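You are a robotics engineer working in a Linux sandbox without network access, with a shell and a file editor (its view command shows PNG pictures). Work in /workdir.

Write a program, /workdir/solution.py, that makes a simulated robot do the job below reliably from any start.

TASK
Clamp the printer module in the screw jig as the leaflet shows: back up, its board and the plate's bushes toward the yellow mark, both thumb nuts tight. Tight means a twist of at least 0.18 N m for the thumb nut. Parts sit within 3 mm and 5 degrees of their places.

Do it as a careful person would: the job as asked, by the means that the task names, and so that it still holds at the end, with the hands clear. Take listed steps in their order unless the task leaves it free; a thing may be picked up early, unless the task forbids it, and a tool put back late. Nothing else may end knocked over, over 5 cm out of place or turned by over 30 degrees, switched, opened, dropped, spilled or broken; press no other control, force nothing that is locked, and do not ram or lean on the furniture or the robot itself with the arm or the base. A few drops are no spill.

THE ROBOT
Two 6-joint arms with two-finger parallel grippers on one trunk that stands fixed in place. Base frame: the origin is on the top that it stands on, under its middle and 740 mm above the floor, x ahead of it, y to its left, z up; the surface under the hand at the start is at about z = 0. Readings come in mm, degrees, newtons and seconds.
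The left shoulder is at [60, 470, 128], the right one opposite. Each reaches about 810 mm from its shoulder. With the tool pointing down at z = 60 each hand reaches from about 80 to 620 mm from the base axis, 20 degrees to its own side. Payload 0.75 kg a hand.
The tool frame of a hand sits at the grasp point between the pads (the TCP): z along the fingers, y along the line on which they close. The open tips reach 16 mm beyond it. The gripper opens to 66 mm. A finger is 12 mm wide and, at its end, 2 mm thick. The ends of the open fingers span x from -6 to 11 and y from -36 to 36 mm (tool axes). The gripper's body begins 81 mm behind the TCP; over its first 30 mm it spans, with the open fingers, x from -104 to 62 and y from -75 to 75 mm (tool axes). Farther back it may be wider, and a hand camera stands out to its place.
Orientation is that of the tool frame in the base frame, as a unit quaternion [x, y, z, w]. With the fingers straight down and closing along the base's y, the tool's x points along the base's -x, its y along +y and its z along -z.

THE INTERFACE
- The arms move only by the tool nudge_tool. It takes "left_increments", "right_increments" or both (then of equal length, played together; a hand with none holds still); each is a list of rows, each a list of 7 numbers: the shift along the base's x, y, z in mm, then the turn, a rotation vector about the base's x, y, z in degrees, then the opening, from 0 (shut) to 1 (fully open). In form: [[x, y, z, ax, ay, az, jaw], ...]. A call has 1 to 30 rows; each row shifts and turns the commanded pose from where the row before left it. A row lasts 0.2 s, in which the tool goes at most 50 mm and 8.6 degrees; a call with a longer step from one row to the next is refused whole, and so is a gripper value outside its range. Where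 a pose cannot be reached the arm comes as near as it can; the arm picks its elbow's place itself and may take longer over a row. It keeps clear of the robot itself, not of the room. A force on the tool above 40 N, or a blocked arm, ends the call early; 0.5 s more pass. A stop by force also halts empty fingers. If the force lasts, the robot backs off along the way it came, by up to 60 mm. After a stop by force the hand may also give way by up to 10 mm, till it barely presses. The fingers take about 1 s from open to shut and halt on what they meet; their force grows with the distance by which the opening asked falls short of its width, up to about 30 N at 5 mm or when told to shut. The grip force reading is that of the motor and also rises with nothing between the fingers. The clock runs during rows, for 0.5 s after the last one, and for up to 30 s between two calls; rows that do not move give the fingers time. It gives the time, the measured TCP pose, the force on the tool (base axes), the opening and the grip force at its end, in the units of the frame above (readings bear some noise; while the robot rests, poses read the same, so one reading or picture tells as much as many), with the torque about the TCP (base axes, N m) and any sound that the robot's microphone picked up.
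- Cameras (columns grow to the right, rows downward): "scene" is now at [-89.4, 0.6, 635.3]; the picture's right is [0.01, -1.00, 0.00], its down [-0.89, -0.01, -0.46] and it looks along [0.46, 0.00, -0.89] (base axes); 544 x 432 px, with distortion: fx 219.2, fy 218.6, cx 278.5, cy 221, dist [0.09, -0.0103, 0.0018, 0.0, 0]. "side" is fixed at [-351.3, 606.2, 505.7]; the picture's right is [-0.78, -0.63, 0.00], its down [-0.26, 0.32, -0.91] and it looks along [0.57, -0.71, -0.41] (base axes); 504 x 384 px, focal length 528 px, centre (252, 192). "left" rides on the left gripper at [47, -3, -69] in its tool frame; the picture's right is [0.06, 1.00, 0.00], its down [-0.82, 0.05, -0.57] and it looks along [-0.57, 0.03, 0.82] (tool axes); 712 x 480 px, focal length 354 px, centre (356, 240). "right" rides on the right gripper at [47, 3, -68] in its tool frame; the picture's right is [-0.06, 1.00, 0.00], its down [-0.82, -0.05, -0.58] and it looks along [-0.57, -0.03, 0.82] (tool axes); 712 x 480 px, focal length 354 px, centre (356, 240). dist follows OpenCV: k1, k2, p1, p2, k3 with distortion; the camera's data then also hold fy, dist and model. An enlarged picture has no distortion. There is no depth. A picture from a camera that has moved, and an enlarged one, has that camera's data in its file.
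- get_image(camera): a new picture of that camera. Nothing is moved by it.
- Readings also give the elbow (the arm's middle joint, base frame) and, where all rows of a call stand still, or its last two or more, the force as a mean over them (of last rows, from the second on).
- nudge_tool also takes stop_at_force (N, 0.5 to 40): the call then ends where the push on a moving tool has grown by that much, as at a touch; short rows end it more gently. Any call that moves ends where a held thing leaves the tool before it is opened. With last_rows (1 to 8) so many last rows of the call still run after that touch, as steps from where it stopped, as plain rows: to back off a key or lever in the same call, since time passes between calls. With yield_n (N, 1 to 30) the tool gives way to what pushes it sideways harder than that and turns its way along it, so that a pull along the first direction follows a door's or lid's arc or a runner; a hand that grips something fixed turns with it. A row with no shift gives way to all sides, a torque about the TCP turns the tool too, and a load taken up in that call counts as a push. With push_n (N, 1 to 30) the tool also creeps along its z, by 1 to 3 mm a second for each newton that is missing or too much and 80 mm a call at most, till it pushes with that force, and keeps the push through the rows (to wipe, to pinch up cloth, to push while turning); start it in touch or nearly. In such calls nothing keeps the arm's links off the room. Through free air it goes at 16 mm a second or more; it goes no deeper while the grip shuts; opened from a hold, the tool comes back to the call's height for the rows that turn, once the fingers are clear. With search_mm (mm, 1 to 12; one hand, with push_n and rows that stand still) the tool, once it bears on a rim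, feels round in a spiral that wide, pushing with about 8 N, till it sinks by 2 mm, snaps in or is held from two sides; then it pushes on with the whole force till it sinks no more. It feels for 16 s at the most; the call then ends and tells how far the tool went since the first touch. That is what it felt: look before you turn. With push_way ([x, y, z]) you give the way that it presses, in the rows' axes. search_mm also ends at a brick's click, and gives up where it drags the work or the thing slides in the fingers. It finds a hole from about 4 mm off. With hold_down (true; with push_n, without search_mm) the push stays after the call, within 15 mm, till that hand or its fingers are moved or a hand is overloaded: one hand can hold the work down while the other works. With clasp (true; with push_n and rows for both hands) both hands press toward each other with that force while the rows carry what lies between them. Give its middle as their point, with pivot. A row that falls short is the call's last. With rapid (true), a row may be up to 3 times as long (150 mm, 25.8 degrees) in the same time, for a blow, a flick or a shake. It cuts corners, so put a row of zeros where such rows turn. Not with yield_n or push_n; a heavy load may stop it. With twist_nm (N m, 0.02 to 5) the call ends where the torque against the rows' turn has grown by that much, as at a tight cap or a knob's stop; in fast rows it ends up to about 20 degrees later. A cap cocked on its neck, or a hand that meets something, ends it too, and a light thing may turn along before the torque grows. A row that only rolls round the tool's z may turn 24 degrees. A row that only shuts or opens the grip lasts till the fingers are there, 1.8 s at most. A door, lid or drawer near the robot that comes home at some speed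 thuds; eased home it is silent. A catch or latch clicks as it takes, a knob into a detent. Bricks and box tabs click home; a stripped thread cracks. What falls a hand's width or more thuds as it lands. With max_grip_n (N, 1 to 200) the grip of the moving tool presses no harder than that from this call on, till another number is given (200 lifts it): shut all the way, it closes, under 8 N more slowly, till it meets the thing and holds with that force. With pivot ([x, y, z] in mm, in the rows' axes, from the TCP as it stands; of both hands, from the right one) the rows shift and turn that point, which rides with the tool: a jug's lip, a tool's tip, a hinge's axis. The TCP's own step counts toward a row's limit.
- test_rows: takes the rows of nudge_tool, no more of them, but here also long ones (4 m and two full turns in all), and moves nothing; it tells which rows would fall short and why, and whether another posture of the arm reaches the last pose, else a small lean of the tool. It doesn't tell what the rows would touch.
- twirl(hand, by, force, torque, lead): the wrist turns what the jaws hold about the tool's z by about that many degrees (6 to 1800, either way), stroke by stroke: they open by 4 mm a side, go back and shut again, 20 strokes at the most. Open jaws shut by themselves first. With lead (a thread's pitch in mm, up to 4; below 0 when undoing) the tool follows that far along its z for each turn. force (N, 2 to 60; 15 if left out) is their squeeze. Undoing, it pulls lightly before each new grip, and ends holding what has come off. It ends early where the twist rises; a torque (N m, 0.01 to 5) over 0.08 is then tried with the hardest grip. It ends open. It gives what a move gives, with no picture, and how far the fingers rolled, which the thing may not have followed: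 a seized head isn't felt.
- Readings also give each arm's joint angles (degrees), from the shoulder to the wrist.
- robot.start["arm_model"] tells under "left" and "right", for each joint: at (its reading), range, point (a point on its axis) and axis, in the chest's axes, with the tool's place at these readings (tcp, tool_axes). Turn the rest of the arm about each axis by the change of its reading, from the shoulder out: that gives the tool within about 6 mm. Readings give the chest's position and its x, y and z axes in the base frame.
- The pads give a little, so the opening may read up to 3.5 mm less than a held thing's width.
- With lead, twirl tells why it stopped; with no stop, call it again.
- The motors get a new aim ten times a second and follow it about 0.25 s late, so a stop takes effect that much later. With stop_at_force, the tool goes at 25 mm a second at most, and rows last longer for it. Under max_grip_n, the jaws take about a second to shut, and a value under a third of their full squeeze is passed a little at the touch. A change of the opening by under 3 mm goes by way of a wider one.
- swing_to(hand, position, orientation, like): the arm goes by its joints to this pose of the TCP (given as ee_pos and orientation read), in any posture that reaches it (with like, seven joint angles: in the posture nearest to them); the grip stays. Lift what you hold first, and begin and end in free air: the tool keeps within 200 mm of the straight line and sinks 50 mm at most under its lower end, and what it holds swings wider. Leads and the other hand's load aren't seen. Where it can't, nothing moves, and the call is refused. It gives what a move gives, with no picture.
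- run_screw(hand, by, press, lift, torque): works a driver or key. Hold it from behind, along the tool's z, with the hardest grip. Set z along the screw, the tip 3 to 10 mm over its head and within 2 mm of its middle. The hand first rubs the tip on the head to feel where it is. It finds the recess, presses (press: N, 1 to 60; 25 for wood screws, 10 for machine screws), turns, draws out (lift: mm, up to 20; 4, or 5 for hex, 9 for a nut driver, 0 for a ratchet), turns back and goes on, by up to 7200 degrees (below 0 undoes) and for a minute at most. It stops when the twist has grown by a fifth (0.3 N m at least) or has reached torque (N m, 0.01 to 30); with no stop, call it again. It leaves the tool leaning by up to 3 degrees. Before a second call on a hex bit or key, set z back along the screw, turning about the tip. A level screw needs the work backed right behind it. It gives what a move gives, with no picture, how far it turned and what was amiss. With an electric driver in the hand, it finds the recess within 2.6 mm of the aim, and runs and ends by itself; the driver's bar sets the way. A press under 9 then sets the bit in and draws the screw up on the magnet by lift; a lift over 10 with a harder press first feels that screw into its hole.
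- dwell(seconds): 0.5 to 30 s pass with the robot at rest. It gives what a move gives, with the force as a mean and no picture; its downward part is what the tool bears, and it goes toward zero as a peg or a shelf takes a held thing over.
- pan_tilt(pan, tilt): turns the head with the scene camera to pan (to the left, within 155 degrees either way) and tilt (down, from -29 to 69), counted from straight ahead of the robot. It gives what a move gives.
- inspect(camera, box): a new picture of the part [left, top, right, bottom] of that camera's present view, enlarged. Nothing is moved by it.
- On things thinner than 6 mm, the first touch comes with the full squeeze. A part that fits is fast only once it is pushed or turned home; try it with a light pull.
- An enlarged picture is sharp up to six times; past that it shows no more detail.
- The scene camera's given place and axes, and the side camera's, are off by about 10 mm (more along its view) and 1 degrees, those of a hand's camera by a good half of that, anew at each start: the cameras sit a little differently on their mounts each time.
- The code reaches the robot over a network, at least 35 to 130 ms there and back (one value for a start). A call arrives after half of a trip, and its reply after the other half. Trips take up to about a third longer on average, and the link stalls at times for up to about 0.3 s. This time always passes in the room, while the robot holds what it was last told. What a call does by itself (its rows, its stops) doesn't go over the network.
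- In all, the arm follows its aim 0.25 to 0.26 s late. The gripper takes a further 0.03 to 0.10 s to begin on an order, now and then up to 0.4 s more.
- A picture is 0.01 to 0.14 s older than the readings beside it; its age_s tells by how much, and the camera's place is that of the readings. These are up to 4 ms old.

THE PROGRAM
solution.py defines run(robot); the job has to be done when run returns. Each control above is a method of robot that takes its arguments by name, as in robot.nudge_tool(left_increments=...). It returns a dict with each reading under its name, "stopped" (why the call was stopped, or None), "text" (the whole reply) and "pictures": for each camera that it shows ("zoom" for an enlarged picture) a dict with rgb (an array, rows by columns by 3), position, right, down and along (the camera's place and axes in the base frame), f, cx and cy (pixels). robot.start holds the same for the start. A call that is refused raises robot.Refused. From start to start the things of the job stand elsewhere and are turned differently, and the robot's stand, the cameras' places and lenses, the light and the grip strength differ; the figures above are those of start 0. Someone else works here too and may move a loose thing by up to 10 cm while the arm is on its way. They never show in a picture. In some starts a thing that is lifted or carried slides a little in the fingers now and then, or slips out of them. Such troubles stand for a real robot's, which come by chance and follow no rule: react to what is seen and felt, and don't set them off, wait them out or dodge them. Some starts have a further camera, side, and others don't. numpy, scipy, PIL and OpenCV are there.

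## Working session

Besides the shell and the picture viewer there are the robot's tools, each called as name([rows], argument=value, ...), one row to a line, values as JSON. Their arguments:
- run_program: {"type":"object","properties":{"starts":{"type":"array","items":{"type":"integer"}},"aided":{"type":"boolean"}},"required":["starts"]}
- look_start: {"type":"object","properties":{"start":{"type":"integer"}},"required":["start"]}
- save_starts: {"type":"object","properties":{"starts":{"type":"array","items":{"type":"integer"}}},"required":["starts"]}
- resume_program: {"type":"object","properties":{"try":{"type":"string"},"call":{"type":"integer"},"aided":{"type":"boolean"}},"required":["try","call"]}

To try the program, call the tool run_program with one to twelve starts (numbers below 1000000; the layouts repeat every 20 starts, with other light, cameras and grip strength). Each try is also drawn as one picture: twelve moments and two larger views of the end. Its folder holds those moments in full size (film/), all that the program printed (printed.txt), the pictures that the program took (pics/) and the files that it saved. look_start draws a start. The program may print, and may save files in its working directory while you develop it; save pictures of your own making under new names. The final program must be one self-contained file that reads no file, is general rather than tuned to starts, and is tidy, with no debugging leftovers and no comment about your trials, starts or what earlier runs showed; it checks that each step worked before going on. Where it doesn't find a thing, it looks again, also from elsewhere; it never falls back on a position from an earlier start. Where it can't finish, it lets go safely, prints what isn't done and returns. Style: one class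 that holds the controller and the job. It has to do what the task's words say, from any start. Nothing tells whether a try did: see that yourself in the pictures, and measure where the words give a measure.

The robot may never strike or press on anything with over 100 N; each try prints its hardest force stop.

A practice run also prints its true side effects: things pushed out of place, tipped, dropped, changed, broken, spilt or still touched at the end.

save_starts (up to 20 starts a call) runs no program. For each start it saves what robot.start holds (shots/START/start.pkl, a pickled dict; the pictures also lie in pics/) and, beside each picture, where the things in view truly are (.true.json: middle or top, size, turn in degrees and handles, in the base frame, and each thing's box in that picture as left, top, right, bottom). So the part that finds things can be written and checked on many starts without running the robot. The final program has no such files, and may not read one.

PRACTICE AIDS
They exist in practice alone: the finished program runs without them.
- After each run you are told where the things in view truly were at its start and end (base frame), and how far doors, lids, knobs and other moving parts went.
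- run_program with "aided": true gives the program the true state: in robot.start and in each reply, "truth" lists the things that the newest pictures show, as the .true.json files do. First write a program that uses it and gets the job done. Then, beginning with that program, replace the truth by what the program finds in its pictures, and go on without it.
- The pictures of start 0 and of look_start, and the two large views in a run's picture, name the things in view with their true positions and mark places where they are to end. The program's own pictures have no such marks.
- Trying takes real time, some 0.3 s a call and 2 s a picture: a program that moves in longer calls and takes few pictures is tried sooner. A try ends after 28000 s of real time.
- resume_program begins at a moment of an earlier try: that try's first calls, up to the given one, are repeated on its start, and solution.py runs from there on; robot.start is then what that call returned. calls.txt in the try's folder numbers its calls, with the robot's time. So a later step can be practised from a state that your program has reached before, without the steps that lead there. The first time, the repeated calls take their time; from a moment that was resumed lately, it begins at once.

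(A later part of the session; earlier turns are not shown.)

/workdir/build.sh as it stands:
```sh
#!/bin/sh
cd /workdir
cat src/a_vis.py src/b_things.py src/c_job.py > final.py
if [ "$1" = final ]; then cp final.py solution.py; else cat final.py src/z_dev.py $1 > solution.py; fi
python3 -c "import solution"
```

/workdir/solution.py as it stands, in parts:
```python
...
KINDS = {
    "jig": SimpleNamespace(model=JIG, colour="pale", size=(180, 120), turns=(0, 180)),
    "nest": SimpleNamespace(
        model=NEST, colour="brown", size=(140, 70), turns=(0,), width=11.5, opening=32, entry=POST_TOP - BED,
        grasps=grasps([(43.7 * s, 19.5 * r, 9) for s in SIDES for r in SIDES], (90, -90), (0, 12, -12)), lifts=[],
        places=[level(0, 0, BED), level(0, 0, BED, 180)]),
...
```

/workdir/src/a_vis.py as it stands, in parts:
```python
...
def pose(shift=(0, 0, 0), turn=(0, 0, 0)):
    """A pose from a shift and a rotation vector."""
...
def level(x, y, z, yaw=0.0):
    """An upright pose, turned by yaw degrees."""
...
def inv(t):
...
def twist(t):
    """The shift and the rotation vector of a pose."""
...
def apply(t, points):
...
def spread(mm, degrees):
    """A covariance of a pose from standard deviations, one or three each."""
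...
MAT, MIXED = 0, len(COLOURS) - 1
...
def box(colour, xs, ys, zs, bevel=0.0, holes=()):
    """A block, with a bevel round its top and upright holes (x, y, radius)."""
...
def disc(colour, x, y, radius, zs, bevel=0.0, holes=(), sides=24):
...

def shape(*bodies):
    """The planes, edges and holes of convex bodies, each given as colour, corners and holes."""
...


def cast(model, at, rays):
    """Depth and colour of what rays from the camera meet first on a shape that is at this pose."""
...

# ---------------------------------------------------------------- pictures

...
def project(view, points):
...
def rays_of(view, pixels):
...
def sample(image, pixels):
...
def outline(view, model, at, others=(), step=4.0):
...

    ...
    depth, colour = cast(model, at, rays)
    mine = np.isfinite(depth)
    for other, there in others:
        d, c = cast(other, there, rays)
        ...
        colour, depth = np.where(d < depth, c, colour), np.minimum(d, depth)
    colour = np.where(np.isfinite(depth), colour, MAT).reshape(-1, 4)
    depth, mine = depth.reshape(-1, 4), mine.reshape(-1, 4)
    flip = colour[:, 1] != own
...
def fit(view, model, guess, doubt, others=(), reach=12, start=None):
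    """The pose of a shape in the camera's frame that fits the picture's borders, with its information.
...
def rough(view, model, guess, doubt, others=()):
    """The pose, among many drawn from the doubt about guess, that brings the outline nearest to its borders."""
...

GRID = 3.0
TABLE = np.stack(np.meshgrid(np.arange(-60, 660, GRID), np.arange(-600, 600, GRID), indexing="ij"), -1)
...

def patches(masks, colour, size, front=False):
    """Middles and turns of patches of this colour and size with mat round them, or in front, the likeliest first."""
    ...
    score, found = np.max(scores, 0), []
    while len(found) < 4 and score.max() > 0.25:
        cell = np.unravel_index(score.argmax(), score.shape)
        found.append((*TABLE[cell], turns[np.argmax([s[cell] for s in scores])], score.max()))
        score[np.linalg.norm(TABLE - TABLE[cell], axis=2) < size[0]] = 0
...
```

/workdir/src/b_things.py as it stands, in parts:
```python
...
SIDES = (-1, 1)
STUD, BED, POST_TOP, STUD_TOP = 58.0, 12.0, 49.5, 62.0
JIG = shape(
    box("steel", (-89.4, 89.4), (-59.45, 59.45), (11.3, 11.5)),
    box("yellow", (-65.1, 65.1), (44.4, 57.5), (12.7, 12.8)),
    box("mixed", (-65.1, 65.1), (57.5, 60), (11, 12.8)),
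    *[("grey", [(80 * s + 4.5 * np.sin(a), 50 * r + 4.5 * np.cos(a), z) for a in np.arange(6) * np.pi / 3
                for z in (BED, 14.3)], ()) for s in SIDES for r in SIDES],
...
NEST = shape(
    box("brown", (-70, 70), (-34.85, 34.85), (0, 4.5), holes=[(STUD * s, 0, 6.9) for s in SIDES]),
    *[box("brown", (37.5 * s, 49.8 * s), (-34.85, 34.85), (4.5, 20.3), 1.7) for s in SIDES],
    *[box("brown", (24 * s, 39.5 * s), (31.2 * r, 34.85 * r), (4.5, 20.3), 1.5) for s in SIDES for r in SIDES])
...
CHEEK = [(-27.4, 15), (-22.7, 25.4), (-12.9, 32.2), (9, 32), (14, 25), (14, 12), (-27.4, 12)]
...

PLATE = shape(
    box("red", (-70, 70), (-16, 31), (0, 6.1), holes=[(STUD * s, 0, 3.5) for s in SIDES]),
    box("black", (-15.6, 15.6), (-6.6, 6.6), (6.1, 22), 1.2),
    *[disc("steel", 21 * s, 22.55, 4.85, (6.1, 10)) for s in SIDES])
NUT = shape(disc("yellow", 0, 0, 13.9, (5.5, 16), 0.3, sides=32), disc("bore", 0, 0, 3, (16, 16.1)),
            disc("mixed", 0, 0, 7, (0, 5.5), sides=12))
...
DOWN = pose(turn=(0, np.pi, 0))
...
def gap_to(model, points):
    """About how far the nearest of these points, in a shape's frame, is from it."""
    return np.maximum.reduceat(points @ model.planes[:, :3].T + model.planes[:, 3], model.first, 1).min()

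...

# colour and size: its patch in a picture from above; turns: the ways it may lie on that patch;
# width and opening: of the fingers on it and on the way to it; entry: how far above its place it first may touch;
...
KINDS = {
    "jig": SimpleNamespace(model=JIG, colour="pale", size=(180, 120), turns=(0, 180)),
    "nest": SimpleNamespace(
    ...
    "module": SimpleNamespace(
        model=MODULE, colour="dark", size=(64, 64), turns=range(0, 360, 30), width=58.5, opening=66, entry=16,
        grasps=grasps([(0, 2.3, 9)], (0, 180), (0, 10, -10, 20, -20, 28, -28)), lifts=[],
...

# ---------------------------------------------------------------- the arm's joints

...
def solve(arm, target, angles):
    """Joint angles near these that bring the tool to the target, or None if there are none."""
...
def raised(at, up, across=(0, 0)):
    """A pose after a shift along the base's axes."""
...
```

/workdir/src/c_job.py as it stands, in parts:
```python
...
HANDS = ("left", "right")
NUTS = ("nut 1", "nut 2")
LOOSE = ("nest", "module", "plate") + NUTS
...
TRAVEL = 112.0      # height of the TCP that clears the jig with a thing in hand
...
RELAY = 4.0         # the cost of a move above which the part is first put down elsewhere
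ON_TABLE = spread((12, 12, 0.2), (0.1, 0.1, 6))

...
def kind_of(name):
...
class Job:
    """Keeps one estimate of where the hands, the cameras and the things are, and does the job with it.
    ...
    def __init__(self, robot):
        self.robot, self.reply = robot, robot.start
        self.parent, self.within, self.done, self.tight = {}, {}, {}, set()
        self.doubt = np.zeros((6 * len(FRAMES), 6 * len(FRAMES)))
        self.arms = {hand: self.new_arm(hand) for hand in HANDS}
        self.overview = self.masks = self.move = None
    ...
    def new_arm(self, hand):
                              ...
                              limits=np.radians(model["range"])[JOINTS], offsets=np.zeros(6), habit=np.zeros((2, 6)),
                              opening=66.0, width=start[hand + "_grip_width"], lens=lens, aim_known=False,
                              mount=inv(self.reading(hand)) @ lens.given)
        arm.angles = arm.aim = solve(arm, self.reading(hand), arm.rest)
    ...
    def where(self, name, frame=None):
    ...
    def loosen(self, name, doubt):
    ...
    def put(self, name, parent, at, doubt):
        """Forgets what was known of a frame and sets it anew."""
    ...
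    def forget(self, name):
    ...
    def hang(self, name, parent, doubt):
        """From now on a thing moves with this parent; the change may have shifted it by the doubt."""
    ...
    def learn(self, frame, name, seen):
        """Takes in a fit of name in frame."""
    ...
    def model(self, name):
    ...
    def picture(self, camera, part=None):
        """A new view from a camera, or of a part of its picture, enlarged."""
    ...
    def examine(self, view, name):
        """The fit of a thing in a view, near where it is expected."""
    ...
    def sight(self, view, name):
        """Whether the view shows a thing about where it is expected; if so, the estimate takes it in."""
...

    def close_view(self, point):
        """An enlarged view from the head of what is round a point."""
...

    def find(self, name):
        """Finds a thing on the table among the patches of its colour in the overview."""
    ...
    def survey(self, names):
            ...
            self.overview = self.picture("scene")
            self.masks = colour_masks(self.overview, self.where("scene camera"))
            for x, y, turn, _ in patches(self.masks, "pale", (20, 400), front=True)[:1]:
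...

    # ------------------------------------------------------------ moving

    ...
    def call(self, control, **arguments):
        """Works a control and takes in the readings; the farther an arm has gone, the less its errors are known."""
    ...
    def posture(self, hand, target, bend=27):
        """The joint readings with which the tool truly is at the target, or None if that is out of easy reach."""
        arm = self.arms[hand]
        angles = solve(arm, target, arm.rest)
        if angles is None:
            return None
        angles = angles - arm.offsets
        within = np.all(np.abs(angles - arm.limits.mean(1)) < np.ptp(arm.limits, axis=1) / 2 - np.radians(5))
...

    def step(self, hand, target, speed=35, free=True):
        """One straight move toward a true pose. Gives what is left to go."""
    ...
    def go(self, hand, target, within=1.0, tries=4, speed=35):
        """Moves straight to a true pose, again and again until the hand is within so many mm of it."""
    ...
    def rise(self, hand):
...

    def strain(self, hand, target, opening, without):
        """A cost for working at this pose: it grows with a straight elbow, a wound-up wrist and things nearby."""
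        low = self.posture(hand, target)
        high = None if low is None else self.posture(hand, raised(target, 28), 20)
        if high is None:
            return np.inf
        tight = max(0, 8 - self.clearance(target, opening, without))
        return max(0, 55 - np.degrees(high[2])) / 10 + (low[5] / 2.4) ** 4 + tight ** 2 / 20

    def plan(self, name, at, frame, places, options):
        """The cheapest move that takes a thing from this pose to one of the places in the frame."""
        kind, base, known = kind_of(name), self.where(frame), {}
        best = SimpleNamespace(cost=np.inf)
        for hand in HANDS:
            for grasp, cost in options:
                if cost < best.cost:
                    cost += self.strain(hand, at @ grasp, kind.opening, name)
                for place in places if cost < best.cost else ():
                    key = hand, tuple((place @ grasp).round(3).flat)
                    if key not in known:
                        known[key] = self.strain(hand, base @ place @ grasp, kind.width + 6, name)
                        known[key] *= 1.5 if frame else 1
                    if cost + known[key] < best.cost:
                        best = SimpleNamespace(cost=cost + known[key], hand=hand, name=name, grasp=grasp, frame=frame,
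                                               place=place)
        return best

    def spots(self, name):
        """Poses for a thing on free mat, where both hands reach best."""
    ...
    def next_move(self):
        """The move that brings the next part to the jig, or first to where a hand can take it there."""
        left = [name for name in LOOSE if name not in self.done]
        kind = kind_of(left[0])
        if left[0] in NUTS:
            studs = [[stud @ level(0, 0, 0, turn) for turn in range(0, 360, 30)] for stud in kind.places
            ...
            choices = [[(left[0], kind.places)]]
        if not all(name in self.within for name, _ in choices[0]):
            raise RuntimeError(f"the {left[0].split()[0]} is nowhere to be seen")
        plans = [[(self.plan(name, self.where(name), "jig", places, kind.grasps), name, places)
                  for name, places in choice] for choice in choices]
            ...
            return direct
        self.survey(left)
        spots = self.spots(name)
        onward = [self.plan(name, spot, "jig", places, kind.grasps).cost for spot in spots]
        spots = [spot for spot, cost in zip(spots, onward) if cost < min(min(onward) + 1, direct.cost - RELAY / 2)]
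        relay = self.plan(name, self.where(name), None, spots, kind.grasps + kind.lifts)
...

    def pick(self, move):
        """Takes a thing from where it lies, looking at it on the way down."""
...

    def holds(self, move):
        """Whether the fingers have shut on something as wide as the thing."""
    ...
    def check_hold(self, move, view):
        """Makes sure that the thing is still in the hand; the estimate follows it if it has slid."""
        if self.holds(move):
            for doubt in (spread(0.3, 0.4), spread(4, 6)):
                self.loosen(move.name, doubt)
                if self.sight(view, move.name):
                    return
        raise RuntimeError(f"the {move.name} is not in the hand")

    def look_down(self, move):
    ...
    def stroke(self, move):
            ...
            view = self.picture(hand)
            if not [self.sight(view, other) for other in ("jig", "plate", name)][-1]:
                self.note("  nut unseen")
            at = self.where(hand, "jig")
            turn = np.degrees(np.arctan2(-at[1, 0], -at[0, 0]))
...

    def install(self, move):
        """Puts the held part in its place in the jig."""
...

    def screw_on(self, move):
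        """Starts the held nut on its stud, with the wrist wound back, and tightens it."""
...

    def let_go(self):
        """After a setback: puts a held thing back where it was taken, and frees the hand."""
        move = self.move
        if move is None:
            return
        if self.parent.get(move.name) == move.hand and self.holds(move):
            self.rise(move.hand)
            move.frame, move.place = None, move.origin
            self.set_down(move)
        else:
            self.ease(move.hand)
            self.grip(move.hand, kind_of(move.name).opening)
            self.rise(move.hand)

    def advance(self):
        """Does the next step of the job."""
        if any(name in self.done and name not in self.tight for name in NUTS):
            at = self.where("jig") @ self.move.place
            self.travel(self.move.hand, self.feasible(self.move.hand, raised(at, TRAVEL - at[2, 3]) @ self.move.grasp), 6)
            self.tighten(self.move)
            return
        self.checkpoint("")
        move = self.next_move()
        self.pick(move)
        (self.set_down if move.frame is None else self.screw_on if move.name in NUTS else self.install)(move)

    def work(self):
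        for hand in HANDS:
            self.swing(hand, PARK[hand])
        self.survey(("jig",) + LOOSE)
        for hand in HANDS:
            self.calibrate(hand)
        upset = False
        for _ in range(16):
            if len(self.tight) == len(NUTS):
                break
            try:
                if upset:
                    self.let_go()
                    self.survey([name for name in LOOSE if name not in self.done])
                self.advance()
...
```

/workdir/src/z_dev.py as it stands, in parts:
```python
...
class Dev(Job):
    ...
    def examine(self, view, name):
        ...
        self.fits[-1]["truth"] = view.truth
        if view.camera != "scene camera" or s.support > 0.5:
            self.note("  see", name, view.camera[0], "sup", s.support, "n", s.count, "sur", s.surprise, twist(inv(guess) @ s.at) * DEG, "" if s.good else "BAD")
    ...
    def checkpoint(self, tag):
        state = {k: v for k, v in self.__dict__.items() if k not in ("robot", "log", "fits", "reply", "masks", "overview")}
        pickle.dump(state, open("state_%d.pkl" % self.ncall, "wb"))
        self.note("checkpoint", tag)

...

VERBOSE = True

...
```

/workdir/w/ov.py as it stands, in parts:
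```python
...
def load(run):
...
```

```bash
cd /workdir && cp -r src src_013 && python3 - <<'E'
s=open('src/a_vis.py').read()
a=s.index("GRID = 3.0"); b=s.index("def patches(")
s=s[:a]+'''def colours_in(rgb, shown=True):
    """For each colour, where a picture shows it."""
    hue, strength, light = cv2.split(cv2.cvtColor(rgb, cv2.COLOR_RGB2HSV))
    mat = shown & (hue > 150) & (hue < 215) & (strength > 0.12)
    usual = np.median(light[mat]) if mat.any() else 128
    masks = {"mat": mat & ((strength > 0.4) | (light > 0.9 * usual)),
             "white": (strength < 0.25) & (light > 0.9 * usual),
             "black": (strength < 0.45) & (light < 0.9 * usual),
             "red": ((hue > 340) | (hue < 14)) & (strength > 0.3),
             "brown": (hue > 14) & (hue < 42) & (strength > 0.2),
             "yellow": (hue > 42) & (hue < 90) & (strength > 0.2) & (light > 0.6 * usual)}
    return {colour: (mask & shown).astype(np.float32) for colour, mask in masks.items()}


def matches(view, camera, model, spot, attitudes, floor=0.0):
    """For each attitude, the pose on a floor near the spot where a shape's colours cover the view's best.

    Each comes with the share that is covered; the best cover is first."""
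    middle = (model.corners.min(0) + model.corners.max(0)) / 2
    radius = np.linalg.norm(model.corners - middle, axis=1).max()
    seen, half = apply(inv(camera), spot), 30 + int(30 * min(1, 50 / radius))
    cell = view.f * radius / seen[2] / 29
    grid = project(view, seen) + cell * np.dstack(np.mgrid[-half:half + 1, -half:half + 1][::-1])
    masks = {colour: sample(cv2.GaussianBlur(mask, (0, 0), cell / 3), grid)
             for colour, mask in colours_in(view.rgb).items()}
    masks["steel"], masks["mixed"] = masks["white"], (1 - masks["mat"]) / 2
    merits = {n: 1.5 * masks.get(colour, masks["mixed"]) - 0.5 * masks["mat"] - 0.5
              for n, colour in enumerate(COLOURS) if n in model.colours}

    def stand(attitude, pixel):
        ray = camera[:3, :3] @ rays_of(view, pixel[None])[0]
        height = floor - apply(attitude, model.corners - middle)[:, 2].min()
        return pose(camera[:3, 3] + ray * (height - camera[2, 3]) / ray[2]) @ attitude @ pose(-middle)

    rays, found = rays_of(view, grid[half - 30:half + 31, half - 30:half + 31].reshape(-1, 2)), []
    for attitude in attitudes:
        depth, colour = cast(model, inv(camera) @ stand(attitude, grid[half, half]), rays)
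        stencil = np.where(np.isfinite(depth), colour, MAT).reshape(61, 61)
        score = sum(cv2.matchTemplate(merit, np.float32(stencil == n), cv2.TM_CCORR) for n, merit in merits.items())
        _, best, _, (column, row) = cv2.minMaxLoc(score)
        found.append((best, best / max(1, np.sum((stencil != MAT) & (stencil != MIXED))),
                      stand(attitude, grid[row + 30, column + 30])))
    return [entry[1:] for entry in sorted(found, key=lambda entry: -entry[0])]


GRID = 3.0
TABLE = np.stack(np.meshgrid(np.arange(-60, 660, GRID), np.arange(-600, 600, GRID), indexing="ij"), -1)


def table_colours(view, camera):
    """For each colour, the points of the table's grid where the view shows it."""
    seen = apply(inv(camera), np.dstack([TABLE, np.full(TABLE.shape[:2], 10.0)]))
    pixels = project(view, seen)
    return colours_in(sample(view.rgb, pixels),
                      (seen[..., 2] > 20) & np.all((pixels > 0) & (pixels < view.size - 1), 2))


'''+s[b:]
s=s.replace('''def shape(*bodies):''','''def bar(colour, xs, profile):
    """A prism along x, from the corners (y, z) of its profile."""
    return colour, [(x, y, z) for x in xs for y, z in profile], ()


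def arc(y, z, radius, degrees):
    return [(y + radius * np.cos(a), z + radius * np.sin(a)) for a in np.radians(degrees)]


def shape(*bodies):''')
open('src/a_vis.py','w').write(s)

s=open('src/b_things.py').read()
a=s.index("DRUM = "); b=s.index("PLATE = shape")
s=s[:a]+'''CHEEK = [(-20, 2), (-27.7, 7.3), (-27.9, 15.9), (-21.7, 27.1), (-13, 32), (10.9, 32), (12.8, 25), (14, 2)]
MODULE = shape(
    bar("black", (-31, 31), arc(-5.9, 10.5, 21.7, range(40, 191, 10))),
    *[bar("black", (31 * s, 32.9 * s), CHEEK) for s in SIDES],
    box("black", (-28.4, 31.1), (12, 29.1), (4, 22.6)),
    box("black", (-35.9, -31.2), (16.1, 25.9), (9, 19.1)),
    box("steel", (-28.8, 28.8), (13.7, 15.7), (23.3, 23.8)),
    box("steel", (30.6, 34.3), (16.5, 27.3), (20.7, 23.4)),
    *[disc("yellow", 21 * s, 22.5, 2.2, (22.7, 22.8), sides=16) for s in SIDES],
    bar("yellow", (-35.8, -35.5), arc(-4, 15.1, 10, range(0, 360, 20))),
    box("white", (8, 13.9), (19.6, 26), (22.8, 25.3)),
    box("white", (-13.4, -10), (20, 22.2), (23.6, 23.9)),
    box("white", (14.1, 19.9), (31, 34), (26.5, 30.9)),
    bar("brown", (-8.2, 2.1), [(28.5, 14), (33.1, 23.8), (34.4, 30.1)]),
    *[box("mixed", *sizes) for sizes in (
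        ((-35.4, 35.5), (-20, 29), (0, 8.5)), ((-33, 33), (-27.5, -18), (0, 6)), ((-35, 35.5), (-20, 11), (8, 19)),
        ((-30.5, 30.5), (9.5, 13), (22, 26)), ((-31.2, -28.4), (12, 28.2), (4, 22.3)),
        ((31.1, 36), (16, 27), (8, 18)), ((11, 17), (28.5, 33), (19, 27)))])

'''+s[b:]
s=s.replace('colour="pale"','colour="white"').replace('colour="dark"','colour="black"')
open('src/b_things.py','w').write(s)
E
sed -i 's/colour_masks/table_colours/; s/"pale"/"white"/' src/c_job.py && ./build.sh && cat > w/f3.py <<'E'
import sys,time; sys.path.insert(0,'.'); sys.path.insert(0,'w')
import solution as S, numpy as np, cv2
from ov import *
np.set_printoptions(precision=1,suppress=True,linewidth=180)
UP=[S.level(0,0,0,y) for y in range(0,360,10)]
ANY=[S.level(0,0,0,y)@S.pose(turn=np.radians(t)*np.array([np.cos(a),np.sin(a),0])) for t in (15,35,60,90,135,180) for a in np.arange(8 if t<180 else 1)*np.pi/4 for y in range(0,360,15)]
def test(L,n,name,att,K,doubt):
    f=[f for f in L['fits'] if f['n']==n][0]; v=view(L,f); cam=S.inv(f['frames'][None]); spot=(cam@f['guess'])[:3,3]+(0,0,10); m=S.kind_of(name).model
    t=time.time(); R=S.matches(v,cam,m,spot,att); t1=time.time(); out=[]
    for share,g in R[:K]:
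        g=S.inv(cam)@g; d=doubt+S.spread(0.6,0.5); r=S.fit(v,m,g,d,(),reach=6,start=S.rough(v,m,g,d)); at=cam@r.at
        out.append((r.support,share,r,at))
    b=max(out,key=lambda o:o[0]); at=b[3]
    print(n,name,'%.1fs %.1fs'%(t1-t,time.time()-t1),' '.join('%.2f/%.2f'%o[:2] for o in out),'n',b[2].count,at[:3,3],'up',at[2,:3].round(2))
    return draw(v,b[2],txt='%d %s %.2f'%(n,name,b[0]))
if __name__=='__main__':
    ims=[]
    L=load('013_start5')
    for n,name in ((5,'jig'),(6,'nest'),(7,'module'),(8,'module'),(9,'module'),(10,'module'),(11,'plate'),(12,'nut'),(61,'nest')): im=test(L,n,name,UP,3,S.spread((4,4,0.2),(0.1,0.1,5)))
    for n,name in ((7,'module'),(8,'module'),(9,'module'),(61,'nest'),(6,'nest'),(12,'nut'),(11,'plate')): ims.append(test(L,n,name,ANY,8,S.spread(5,9)))
    L=load('013_start1')
    test(L,148,'module',UP,3,S.spread((4,4,0.2),(0.1,0.1,5))); ims.append(test(L,148,'module',ANY,8,S.spread(5,9)))
    mont(ims,'w/m.png',4,450)
E
python3 w/f3.py
```

```text
5 jig 0.9s 0.7s 0.27/0.94 0.25/0.79 0.27/0.77 n 151 [332.2   4.9 -11. ] up [-0.  0.  1.]
6 nest 0.4s 0.4s 0.99/0.93 1.00/0.93 0.99/0.85 n 249 [224.8 138.   -0.2] up [ 0. -0.  1.]
7 module 0.9s 0.3s 0.93/0.56 0.92/0.54 0.64/0.45 n 109 [436.3 132.2   0. ] up [-0. -0.  1.]
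8 module 1.2s 0.3s 0.02/-0.50 0.05/-0.53 0.02/-0.50 n 9 [ 554.3 -472.4   -0. ] up [-0. -0.  1.]
9 module 1.0s 0.6s 0.03/0.91 0.00/0.91 0.06/0.90 n 7 [-14.4 -44.7  -0. ] up [0. 0. 1.]
10 module 0.9s 0.5s 0.04/0.56 0.03/0.53 0.03/0.57 n 6 [ 620.  -557.5    0. ] up [0. 0. 1.]
11 plate 0.4s 0.3s 0.86/0.80 0.86/0.78 0.36/0.58 n 244 [ 430.4 -173.9   -0.2] up [0. 0. 1.]
12 nut 0.6s 0.2s 0.97/0.87 0.97/0.87 0.95/0.87 n 56 [ 328.9 -160.3   -0.1] up [0. 0. 1.]
61 nest 0.4s 0.4s 0.39/0.89 0.39/0.89 0.38/0.89 n 95 [274.1 134.   -0. ] up [ 0. -0.  1.]
7 module 29.7s 1.2s 0.85/0.60 0.68/0.56 0.65/0.51 0.75/0.57 0.91/0.47 0.72/0.51 0.71/0.56 0.82/0.44 n 108 [432.4 130.3   4.3] up [0.  0.1 1. ]
8 module 30.5s 1.3s 0.11/-0.07 0.19/-0.11 0.29/-0.14 0.10/-0.20 0.10/-0.19 0.18/-0.15 0.09/-0.20 0.12/-0.12 n 25 [ 495.  -387.5   44.4] up [ 0.6 -0.8 -0.1]
9 module 31.9s 1.7s 0.05/0.93 0.13/0.94 0.13/0.91 0.08/0.94 0.08/0.93 0.11/0.93 0.03/0.90 0.07/0.93 n 21 [  4.9 -12.1  26. ] up [-0.4 -0.4  0.8]
61 nest 10.8s 1.6s 0.97/0.88 0.96/0.88 0.78/0.87 0.78/0.87 0.97/0.87 0.96/0.87 0.97/0.91 0.95/0.91 n 252 [269.9 130.7  10.8] up [0.  0.2 1. ]
6 nest 9.3s 1.1s 0.99/0.83 0.99/0.83 0.61/0.88 0.66/0.88 1.00/0.84 0.98/0.84 0.68/0.82 0.67/0.82 n 249 [224.7 138.   -0.1] up [-0.  0.  1.]
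12 nut 11.0s 0.7s 0.83/0.83 0.85/0.83 0.81/0.83 0.78/0.83 0.84/0.83 0.82/0.83 0.91/0.83 0.86/0.83 n 53 [ 330.7 -158.7    0.6] up [0.2 0.  1. ]
11 plate 12.9s 1.8s 0.68/0.89 0.77/0.66 0.86/0.68 0.66/0.75 0.70/0.72 0.53/0.67 0.34/0.65 0.86/0.79 n 244 [ 428.8 -173.4    1.6] up [0. 0. 1.]
148 module 1.4s 0.3s 0.04/0.23 0.03/0.22 0.07/0.22 n 7 [430.3  65.2   0. ] up [-0.  0.  1.]
148 module 31.5s 1.3s 0.31/0.53 0.44/0.72 0.41/0.79 0.07/0.64 0.33/0.53 0.20/0.44 0.61/0.73 0.21/0.40 n 51 [403.8  67.5  24.9] up [-0.  -0.9  0.5]
```

View /workdir/w/m.png

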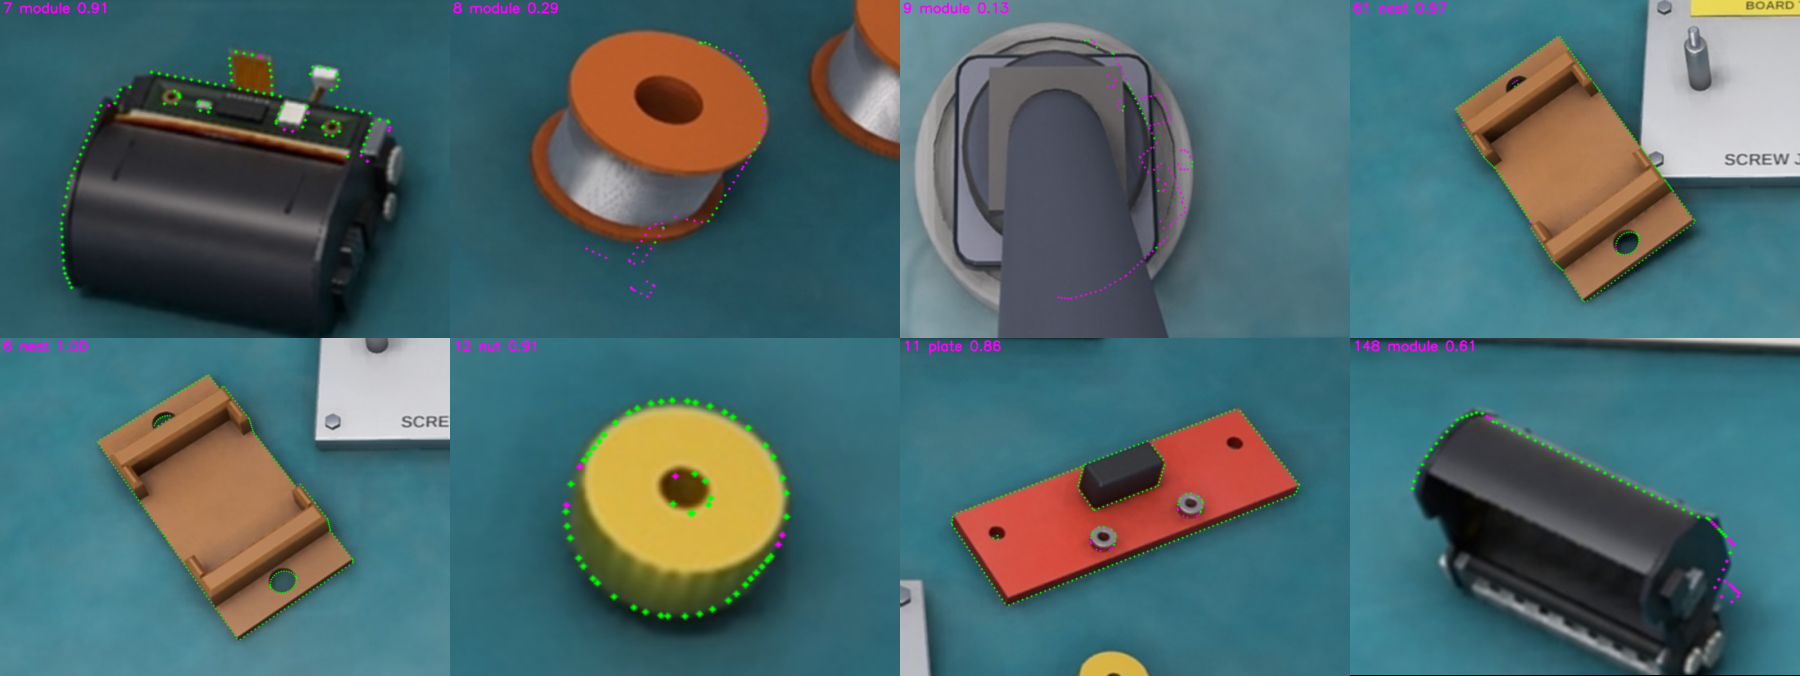

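```bash
cd /workdir && cat > w/f4.py <<'E'
import sys,time; sys.path.insert(0,'.')
import solution as S, numpy as np
from solution import inv
def cast2(model, at, rays):
    eye, rays = inv(at)[:3, 3], (at[:3, :3].T @ rays.T).astype(np.float32)
    depth, colour = np.full(rays.shape[1], np.inf, np.float32), np.zeros(rays.shape[1], int)
    for n, planes in enumerate(np.split(model.planes, model.first[1:])):
        gaps = planes[:, :3] @ eye + planes[:, 3] + 1e-9
        # inverse of the depth at which each ray crosses each plane
        near = (planes[:, :3] / -gaps[:, None]).astype(np.float32) @ rays
        enter = near[gaps > 0].min(0, initial=np.inf); leave = near[gaps < 0].max(0, initial=1e-9)
        hit = (enter > leave) & (1 / np.maximum(enter,1e-9) < depth)
        for m, x, y, radius in model.holes:
            if m == n:
                within = [np.hypot(*(eye[:2, None] - np.c_[[x, y]] + rays[:2] / t)) < radius for t in (enter, leave)]
                hit &= ~(within[0] & within[1])
        depth[hit], colour[hit] = 1 / enter[hit], model.colours[n]
    return depth, colour
rng=np.random.default_rng(0)
for name in ('module','nest','jig','nut'):
    m=S.KINDS[name].model; at=S.pose((0,0,300),(2.5,0.3,0.2))
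    for n in (600,3721):
        rays=np.c_[rng.uniform(-.2,.2,(n,2)),np.ones(n)]
        o=[]
        for f in (S.cast,cast2):
            t=time.time()
            for _ in range(30): d,c=f(m,at,rays)
            o.append((d,c)); print(name,n,'%.2f ms'%((time.time()-t)/30*1e3),end='; ')
        h=np.isfinite(o[0][0]); print((h!=np.isfinite(o[1][0])).sum(),(o[0][1][h]!=o[1][1][h]).sum(),np.abs(o[0][0][h]-o[1][0][h]).max())
E
python3 w/f4.py
```

```text
module 600 2.79 ms; module 600 2.67 ms; 0 0 6.1035156e-05
module 3721 20.74 ms; module 3721 3.58 ms; 0 0 6.1035156e-05
nest 600 2.16 ms; nest 600 1.15 ms; 0 0 0.0002746582
nest 3721 9.56 ms; nest 3721 2.83 ms; 0 0 3.0517578e-05
jig 600 2.67 ms; jig 600 0.81 ms; 0 0 3.0517578e-05
jig 3721 14.40 ms; jig 3721 2.35 ms; 1 0 6.1035156e-05
nut 600 1.08 ms; nut 600 0.43 ms; 0 0 3.0517578e-05
nut 3721 8.51 ms; nut 3721 1.66 ms; 0 0 6.1035156e-05
```

```bash
cd /workdir && python3 - <<'E'
s=open('src/a_vis.py').read()
a=s.index("def shape(*bodies):"); b=s.index("# ---------------------------------------------------------------- pictures")
s=s[:a]+'''def shape(*bodies):
    """The planes, edges and rims of convex bodies, each given as colour, corners and holes."""
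    planes, edges, rims = [], [], []
    for n, (_, corners, holes) in enumerate(bodies):
        hull = ConvexHull(np.unique(np.round(corners, 6), axis=0))
        faces = hull.equations
        planes.append(faces[np.unique(faces.round(3), axis=0, return_index=True)[1]])
        for i, (triangle, beside) in enumerate(zip(hull.simplices, hull.neighbors)):
            for k, j in enumerate(beside):
                if i < j and faces[i, :3] @ faces[j, :3] < 0.99999:
                    edges.append(np.r_[hull.points[np.delete(triangle, k)].ravel(), faces[i, :3], faces[j, :3], n])
        for x, y, radius in holes:
            for z in (hull.min_bound[2], hull.max_bound[2]):
                for a in np.arange(32) * np.pi / 16:
                    c, s = np.cos(a), np.sin(a)
                    rims.append((x + radius * c, y + radius * s, z, -s, c, 0, n, radius * np.pi / 16))
    return SimpleNamespace(planes=planes, edges=np.array(edges), rims=np.reshape(rims, (-1, 8)),
                           colours=np.array([list(COLOURS).index(body[0]) for body in bodies]),
                           corners=np.vstack([body[1] for body in bodies]), holes=[body[2] for body in bodies])


def cast(model, at, rays):
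    """Depth and colour of what rays from the camera meet first on a shape that is at this pose."""
    eye, rays = inv(at)[:3, 3], np.float32(at[:3, :3].T @ rays.T)
    nearness, colour = np.full(rays.shape[1], 1e-9, np.float32), np.full(rays.shape[1], MAT)
    for planes, own, holes in zip(model.planes, model.colours, model.holes):
        gaps = planes[:, :3] @ eye + planes[:, 3] + 1e-9
        crossing = np.float32(planes[:, :3] / -gaps[:, None]) @ rays
        enter, leave = crossing[gaps > 0].min(0, initial=1), crossing[gaps < 0].max(0, initial=1e-9)
        hit = (enter > leave) & (enter > nearness)
        for x, y, radius in holes:
            ends = [np.hypot(*((eye[:2] - (x, y))[:, None] + rays[:2, hit] / end[hit])) for end in (enter, leave)]
            hit[hit] = np.maximum(*ends) > radius
        nearness[hit], colour[hit] = enter[hit], own
    return 1 / nearness, colour


'''+s[b:]
s=s.replace("    mine = np.isfinite(depth)\n","    mine = colour != MAT\n")
s=s.replace('''    colour = np.where(np.isfinite(depth), colour, MAT).reshape(-1, 4)
    depth, mine = depth.reshape(-1, 4), mine.reshape(-1, 4)''','''    colour, depth, mine = colour.reshape(-1, 4), depth.reshape(-1, 4), mine.reshape(-1, 4)''')
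s=s.replace('''        depth, colour = cast(model, inv(camera) @ stand(attitude, grid[half, half]), rays)
        stencil = np.where(np.isfinite(depth), colour, MAT).reshape(61, 61)
''','''        stencil = cast(model, inv(camera) @ stand(attitude, grid[half, half]), rays)[1].reshape(61, 61)
''')
s=s.replace("height = floor - apply(attitude, model.corners - middle)[:, 2].min()","height = floor + model.corners[:, 2].min() - apply(attitude, model.corners - middle)[:, 2].min()")
s=s.replace('''        found.append((best, best / max(1, np.sum((stencil != MAT) & (stencil != MIXED))),
                      stand(attitude, grid[row + 30, column + 30])))
    return [entry[1:] for entry in sorted(found, key=lambda entry: -entry[0])]''','''        found.append((best, stand(attitude, grid[row + 30, column + 30])))
    return [at for best, at in sorted(found, key=lambda entry: -entry[0]) if best > 0]''')
s=s.replace('''    """For each attitude, the pose on a floor near the spot where a shape's colours cover the view's best.

    Each comes with the share that is covered; the best cover is first."""''','''    """For each attitude, the pose near the spot in which a shape's colours cover the view's best; the best first."""''')
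s=s.replace("def matches(view, camera, model, spot, attitudes, floor=0.0):","def matches(view, camera, model, spot, attitudes, floor):")
s=s.replace("score.max() > 0.25","score.max() > 0.15")
s=s.replace('''        found.append((*TABLE[cell], turns[np.argmax([s[cell] for s in scores])], score.max()))''','''        found.append((*TABLE[cell], turns[np.argmax([s[cell] for s in scores])]))''')
open('src/a_vis.py','w').write(s)

s=open('src/b_things.py').read()
s=s.replace('''    return np.maximum.reduceat(points @ model.planes[:, :3].T + model.planes[:, 3], model.first, 1).min()''','''    return min((planes[:, :3] @ points.T + planes[:, 3:]).max(0).min() for planes in model.planes)''')
a=s.index("# colour and size: its patch"); b=s.index("# ---------------------------------------------------------------- the arm's joints")
s=s[:a]+'''# colour and size: its patch in a picture from above; width and opening: of the fingers on it and on the way to it;
# grasps: for putting it in place; lifts: further ones, for only moving it; slant: of the fingers' way down to it;
# places: in the jig; entry: how far above its place it first may touch.
KINDS = {
    "jig": SimpleNamespace(model=JIG, colour="white", size=(180, 120)),
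    "nest": SimpleNamespace(
        model=NEST, colour="brown", size=(140, 70), width=11.5, opening=32, slant=0, lifts=[],
        grasps=grasps([(43.7 * s, 19.5 * r, 9) for s in SIDES for r in SIDES], (90, -90), (0, 12, -12)),
        places=[level(0, 0, BED), level(0, 0, BED, 180)], entry=POST_TOP - BED),
    "module": SimpleNamespace(
        model=MODULE, colour="black", size=(64, 64), width=58, opening=66, slant=0.17, lifts=[],
        grasps=grasps([(0, 2.3, 9)], (0, 180), (0, 10, -10, 20, -20, 28, -28)),
        places=[level(0, 0, BED + 4.5)], entry=16),
    "plate": SimpleNamespace(
        model=PLATE, colour="red", size=(140, 47), width=30.5, opening=52, slant=0, lifts=[],
        grasps=grasps([(0, 0, 10)], (90, -90), (0, 10, -10, 20, -20)),
        places=[level(0, 0, POST_TOP)], entry=STUD_TOP - POST_TOP),
    "nut": SimpleNamespace(
        model=NUT, colour="yellow", size=(26, 26), width=27, opening=48, slant=0,
        lifts=grasps([(0, 0, 6)], range(0, 360, 30), (15, -15, 28, -28)),
        grasps=[(level(0, 0, 20, turn) @ DOWN, 0) for turn in range(0, 360, 30)],
        places=[level(STUD * s, 0, POST_TOP + 6) for s in SIDES], entry=STUD_TOP - POST_TOP - 6),
}

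UPRIGHT = [level(0, 0, 0, yaw) for yaw in range(0, 360, 10)]
TUMBLED = [level(0, 0, 0, yaw) @ pose(turn=np.radians(tilt) * np.array([np.cos(a), np.sin(a), 0]))
           for tilt in (0, 15, 35, 60, 90, 135, 180) for a in np.arange(8 if tilt % 180 else 1) * np.pi / 4
           for yaw in range(0, 360, 15)]


'''+s[b:]
open('src/b_things.py','w').write(s)

s=open('src/c_job.py').read()
s=s.replace("ON_TABLE = spread((12, 12, 0.2), (0.1, 0.1, 6))","ON_TABLE = spread((8, 8, 0.2), (0.1, 0.1, 6))")
s=s.replace('''        self.parent, self.within, self.done, self.tight = {}, {}, {}, set()
''','''        self.parent, self.within, self.done, self.tight = {}, {}, {}, set()
        self.tries, self.strains = dict.fromkeys(LOOSE, 0), {}
''')
s=s.replace("opening=66.0, width=start[hand + \"_grip_width\"], lens=lens, aim_known=False,\n                              mount=","opening=66.0, width=start[hand + \"_grip_width\"], lens=lens, aim_known=False,\n                              calibrated=False, mount=")
a=s.index("    def find(self, name):"); b=s.index("    # ------------------------------------------------------------ moving")
s=s[:a]+'''    def guesses(self, name, view, spot, tumbled):
        """The likeliest poses of a thing at a spot, each with its doubt: upright on the table, or lying anyhow."""
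        camera, model = self.where("scene camera"), self.model(name)
        if not tumbled:
            return [(at, ON_TABLE) for at in matches(view, camera, model, spot, UPRIGHT, 0)[:4]]
        at_jig = np.all(np.abs(apply(self.where(None, "jig"), spot)[:2]) < 125)
        found = []
        for floor in (4, 40) if at_jig else (0,):
            for at in matches(view, camera, model, spot, TUMBLED, floor)[:10]:
                eye = np.r_[(inv(at) @ camera)[:3, 3], 0, 0, 0]
                found.append((at, spread(4, 9) + np.outer(eye, eye) * (0.025 if at_jig else 0.008) ** 2))
        return found

    def find(self, name, last):
        """Finds a thing among the patches of its colour in the overview, or round where it last was."""
        kind, views = kind_of(name), {}
        twins = [self.where(other)[:3, 3] for other in self.within if name in NUTS and other in NUTS]
        spots = [(x, y, 10) for x, y, _ in patches(self.masks, kind.colour, kind.size)] + last
        best = SimpleNamespace(rating=0.55, guess=None)
        for tumbled in (False, True) if "jig" in self.within else (False,):
            for spot in spots:
                if best.rating > 0.78:
                    break
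                if spot not in views:
                    views[spot] = self.close_view(np.array(spot))
                for guess, doubt in self.guesses(name, views[spot], np.array(spot), tumbled):
                    self.put(name, None, guess, doubt)
                    seen = self.examine(views[spot], name)
                    at = self.where("scene camera") @ seen.at
                    rating = seen.support - tumbled * (0.08 + 0.02 * (1 - at[2, 2]))
                    if seen.good and rating > best.rating and all(
                            np.linalg.norm(twin - at[:3, 3]) > 20 for twin in twins):
                        best = SimpleNamespace(rating=rating, guess=guess, doubt=doubt, seen=seen)
        if best.guess is None:
            self.forget(name)
            return False
        self.put(name, None, best.guess, best.doubt)
        self.learn("scene camera", name, best.seen)
        return True

    def survey(self):
        """With the hands out of the way, finds what is still to be found, from other angles if need be."""
        for hand in HANDS:
            self.park(hand)
        names = ["jig"] * ("jig" not in self.within) + [name for name in LOOSE if name not in self.done]
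        last = {name: [tuple(self.where(name)[:3, 3] * (1, 1, 0))] if name in self.within else [] for name in names}
        for name in names:
            self.forget(name)
        for pan, tilt in ((0, 60), (25, 55), (-25, 55), (0, 69)):
            self.call("pan_tilt", pan=pan, tilt=tilt)
            self.overview = self.picture("scene")
            self.masks = table_colours(self.overview, self.where("scene camera"))
            for x, y, turn in patches(self.masks, "white", (20, 400), front=True)[:1]:
                self.put("leaflet", None, level(x, y, 0, turn), spread(0, 0))
            names = [name for name in names if not self.find(name, last[name])]
            if not names:
                break

    def calibrate(self, hand):
        """Learns from the look of the fingers how the hand's camera really sits."""
        arm = self.arms[hand]
        for opening in (20, 66):
            self.grip(hand, opening)
            arm.calibrated |= self.sight(self.picture(hand), hand)

'''+s[b:]

s=s.replace('''        arm = self.arms[hand]
        angles = solve(arm, target, arm.rest)
        if angles is None:
            return None
''','''        arm = self.arms[hand]
        angles = solve(arm, target, arm.rest)
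        if angles is None:
            return None
''')
a=s.index("    def strain(self, hand"); b=s.index("    def spots(self, name):")
s=s[:a]+'''    def strain(self, hand, target, opening, without):
        """A cost for working at this pose: it grows with a straight elbow, a wound-up wrist and things nearby."""
        key = hand, opening, without, tuple(target.round(3).flat)
        if key not in self.strains:
            gap = self.clearance(target, opening, without)
            low = self.posture(hand, target) if gap > -6 else None
            high = None if low is None else self.posture(hand, target @ pose((0, 0, -28)), 20)
            self.strains[key] = np.inf if high is None else (
                max(0, 55 - np.degrees(min(low[2], high[2]))) / 10 + (low[5] / 2.4) ** 4 + max(0, 8 - gap) ** 2 / 20)
        return self.strains[key]

    def plan(self, name, at, frame, places, options):
        """The cheapest move that takes a thing from this pose to one of the places in the frame."""
        kind, base, best = kind_of(name), self.where(frame), SimpleNamespace(cost=np.inf)
        for hand in HANDS:
            for grasp, cost in options:
                if cost < best.cost:
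                    cost += self.strain(hand, at @ grasp, kind.opening, name)
                for place in places:
                    if cost >= best.cost:
                        break
                    total = cost + self.strain(hand, base @ place @ grasp, kind.width + 6, name) * (1.5 if frame else 1)
                    if total < best.cost:
                        best = SimpleNamespace(cost=total, hand=hand, name=name, grasp=grasp, frame=frame, place=place)
        return best

'''+s[b:]
s=s.replace('''        left = [name for name in LOOSE if name not in self.done]
        kind = kind_of(left[0])
''','''        left = [name for name in LOOSE if name not in self.done]
        kind, self.strains = kind_of(left[0]), {}
''')
s=s.replace('''        if not all(name in self.within for name, _ in choices[0]):
            raise RuntimeError(f"the {left[0].split()[0]} is nowhere to be seen")
''','''        for name in ["jig"] + [name for name, _ in choices[0]]:
            if name not in self.within:
                raise RuntimeError(f"the {name} is not to be seen")
''')
s=s.replace('''        self.survey(left)
        spots = self.spots(name)
''','''        spots = self.spots(name)
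''')
s=s.replace("cost < min(min(onward) + 1, direct.cost - RELAY / 2)]","cost < min(min(onward) + 1, direct.cost - RELAY / 2)]")
a=s.index("    def pick(self, move):"); b=s.index("    def holds(self, move):")
s=s[:a]+'''    def above(self, move, height, back=0.0):
        """The tool's pose on its way to a grasp, so far from it and so far to the camera's side."""
        aside = kind_of(move.name).slant * min(height, 26)
        return self.where(move.name) @ pose((0, aside, 0)) @ move.grasp @ pose((back, 0, -height))

    def look_over(self, move):
        """Brings the open hand down toward a thing, looking at it on the way."""
        hand, name = move.hand, move.name
        self.park(HANDS[hand == "left"])
        self.arms[hand].opening, self.move = kind_of(name).opening, move
        for height, back in ((130, 35), (65, 20), (30, 0)):
            target = self.feasible(hand, self.above(move, height, back))
            (self.go if height < 100 else self.travel)(hand, target, 1.5 + height / 25)
            view = self.picture(hand)
            if not self.follow_up(view, name):
                raise RuntimeError(f"the {name} is not where it was")
            if np.linalg.norm(self.where(name, "jig")[:2, 3]) < 80:
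                self.sight(view, "jig")

    def pick(self, move):
        """Takes the thing that the hand is over, and lifts it a little."""
        hand, name = move.hand, move.name
        self.go(hand, self.above(move, 25), 1.4, 3, 15)
        target = self.above(move, 0)
        for allowed in (6, 3.5, 3.5):
            left = self.step(hand, target, 8, free=False)
            if left[2] < -allowed:
                raise RuntimeError(f"the fingers do not get round the {name}")
            if np.linalg.norm(left[:3] * (1, 1, 0.5)) < 1.5:
                break
        self.ease(hand)
        move.origin = self.where(name)
        self.hang(name, hand, spread(1.2, 1.5))
        self.grip(hand, 0)
        self.go(hand, raised(self.where(hand), 25), 3, 1, 12)
        self.check_hold(move, self.picture(hand))

'''+s[b:]
s=s.replace('''        if self.holds(move):
            for doubt in (spread(0.3, 0.4), spread(4, 6)):
                self.loosen(move.name, doubt)
                if self.sight(view, move.name):
                    return
        raise RuntimeError(f"the {move.name} is not in the hand")
''','''        self.loosen(move.name, spread(0.3, 0.4))
        if not (self.holds(move) and self.follow_up(view, move.name)):
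            raise RuntimeError(f"the {move.name} is not in the hand as it should be")
''')
s=s.replace('''    def close_view(self, point):''','''    def follow_up(self, view, name):
        """Whether the view shows a thing where it is expected, or else shifted a little from there."""
        if self.sight(view, name):
            return True
        self.loosen(name, spread(4, 6))
        return self.sight(view, name)

    def close_view(self, point):''')
s=s.replace('''            if not [self.sight(view, other) for other in ("jig", "plate", name)][-1]:
                self.note("  nut unseen")
''','''            for other in ("jig", "plate", name):
                self.sight(view, other)
''')
a=s.index("    def install(self, move):"); b=s.index("    def screw_on(self, move):")
s=s[:a]+'''    def accept(self, name):
        """Whether a part sits well within the allowance of a place of its own; if so, it counts as done."""
        allowed = min(1.4 + 0.4 * self.tries[name], 2.8)
        for place in kind_of(name).places if name not in NUTS else ():
            off = twist(inv(place) @ self.where(name, "jig"))
            if np.hypot(*off[:2]) < allowed and off[2] < 2.8 and np.degrees(np.linalg.norm(off[3:])) < 1.6 * allowed:
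                self.hang(name, "jig", spread(0, 0))
                self.done[name] = place
        return name in self.done

    def install(self, move):
        """Puts the held part in its place in the jig, and looks at how it sits."""
        hand, name = move.hand, move.name
        self.approach(move)
        self.insert(move)
        self.release(move)
        self.tries[name] += 1
        view = self.picture(hand)
        self.sight(view, "jig")
        self.loosen(name, spread((1.5, 1.5, 1), (1, 1, 2)))
        if not self.follow_up(view, name):
            raise RuntimeError(f"the {name} is not to be seen in its place")
        self.note("placed", name, self.off(move))
        self.accept(name)

'''+s[b:]
a=s.index("    def let_go(self):")
s=s[:a]+'''    def let_go(self):
        """After a setback: puts a held thing down on the table, and frees the hand."""
        move = self.move
        if move is None:
            return
        if self.parent.get(move.name) == move.hand and self.holds(move):
            self.rise(move.hand)
            grasp, self.strains = self.where(move.hand, move.name), {}
            flat = abs(move.origin[2, 3]) < 3 and move.origin[2, 2] > 0.998
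            move.frame, move.place = None, move.origin if flat else min(
                self.spots(move.name) + [move.origin], key=lambda at: self.strain(move.hand, at @ grasp, 66, move.name))
            self.set_down(move)
        else:
            self.ease(move.hand)
            self.grip(move.hand, kind_of(move.name).opening)
            self.rise(move.hand)

    def advance(self):
        """Does the next step of the job."""
        if any(name in self.done and name not in self.tight for name in NUTS):
            move = self.move
            at = self.where("jig") @ move.place @ move.grasp
            self.travel(move.hand, self.feasible(move.hand, raised(at, TRAVEL - at[2, 3])), 6)
            self.arms[move.hand].aim_known = False
            self.tighten(move)
            return
        self.checkpoint("")
        move = self.next_move()
        self.look_over(move)
        if self.accept(move.name):
            self.rise(move.hand)
            return
        self.pick(move)
        (self.set_down if move.frame is None else self.screw_on if move.name in NUTS else self.install)(move)

    def review(self):
        """With the hands clear, looks over the jig. Gives what is not done."""
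        self.let_go()
        for hand in HANDS:
            self.park(hand)
        if self.done:
            view = self.close_view(apply(self.where("jig"), (0, 0, 30)))
            self.sight(view, "jig")
            for name in [name for name in LOOSE if name in self.done]:
                self.note("review", name, self.sight(view, name))

    def work(self):
        """Does step after step; after a setback it frees the hand, looks round again and goes on."""
        setbacks, upset = 0, True
        for _ in range(30):
            if len(self.tight) == len(NUTS) or setbacks == 10:
                break
            try:
                if upset:
                    self.let_go()
                    self.survey()
                for hand in [hand for hand in HANDS if not self.arms[hand].calibrated]:
                    self.calibrate(hand)
                self.advance()
                upset = False
            except (RuntimeError, self.robot.Refused) as trouble:
                self.note("TROUBLE", trouble)
                setbacks, upset = setbacks + 1, True
        self.review()


def run(robot):
    Job(robot).work()
'''
open('src/c_job.py','w').write(s)
s=open('src/z_dev.py').read()
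s=s.replace('''        if view.camera != "scene camera" or s.support > 0.5:''','''        if view.camera != "scene camera" or name in self.done or name == "jig" and "nest" in self.done:''')
s=s.replace('''    def step(self, hand''','''    def find(self, name, last):
        t, k = time.time(), len(self.fits)
        ok = super().find(name, last)
        sups = sorted([(round(float(f["seen"].support), 2), f["n"]) for f in self.fits[k:]], reverse=True)
        at = self.where(name) if ok else np.eye(4)
        self.note("FIND", name, ok, at[:3, 3], "tilt %.0f" % np.degrees(np.arccos(min(1, at[2, 2]))), len(sups), sups[:3], "%.1fs" % (time.time() - t), "true", self.true(name.split()[0].replace("nest", "nest")) if name != "module" else [x for x in self.true("module")])
        return ok

    def step(self, hand''')
s=s.replace('''if k not in ("robot", "log", "fits", "reply", "masks", "overview")}
        pickle.dump(state, open("state_%d.pkl" % self.ncall, "wb"))
''','''if k not in ("robot", "log", "fits", "reply", "masks", "overview")}
''')
open('src/z_dev.py','w').write(s)
E
cat > src/x4.py <<'E'


def run(robot):
    job = Dev(robot)
    try:
        job.survey()
        for hand in HANDS:
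            job.calibrate(hand)
        for name in LOOSE:
            move = job.next_move()
            job.done[move.name] = move.place if move.frame else kind_of(move.name).places[0]
    except Exception:
        print(traceback.format_exc())
    job.finish()
E
sed -i 's/^VERBOSE = True/VERBOSE = True/' src/z_dev.py; ./build.sh src/x4.py; grep -n "def spots" -A12 src/c_job.py
```

```text
455:    def spots(self, name):
456-        """Poses for a thing on free mat, where both hands reach best."""
457-        mat = cv2.medianBlur(self.masks["mat"].astype(np.uint8), 5)
458-        free = cv2.distanceTransform(mat, cv2.DIST_L2, 5) * GRID > np.hypot(*kind_of(name).size) / 2 + 18
459-        reach = np.max([np.linalg.norm(TABLE - arm.points[1, :2], axis=2) for arm in self.arms.values()], 0)
460-        reach[~free | (np.linalg.norm(TABLE, axis=2) < 125)] = np.inf
461-        found = []
462-        while len(found) < 3 and np.isfinite(reach.min()):
463-            found.append(TABLE[np.unravel_index(reach.argmin(), reach.shape)])
464-            reach[np.linalg.norm(TABLE - found[-1], axis=2) < 50] = np.inf
465-        return [level(*spot, 0, turn) for spot in found for turn in range(0, 360, 45)]
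466-
467-    def next_move(self):
```

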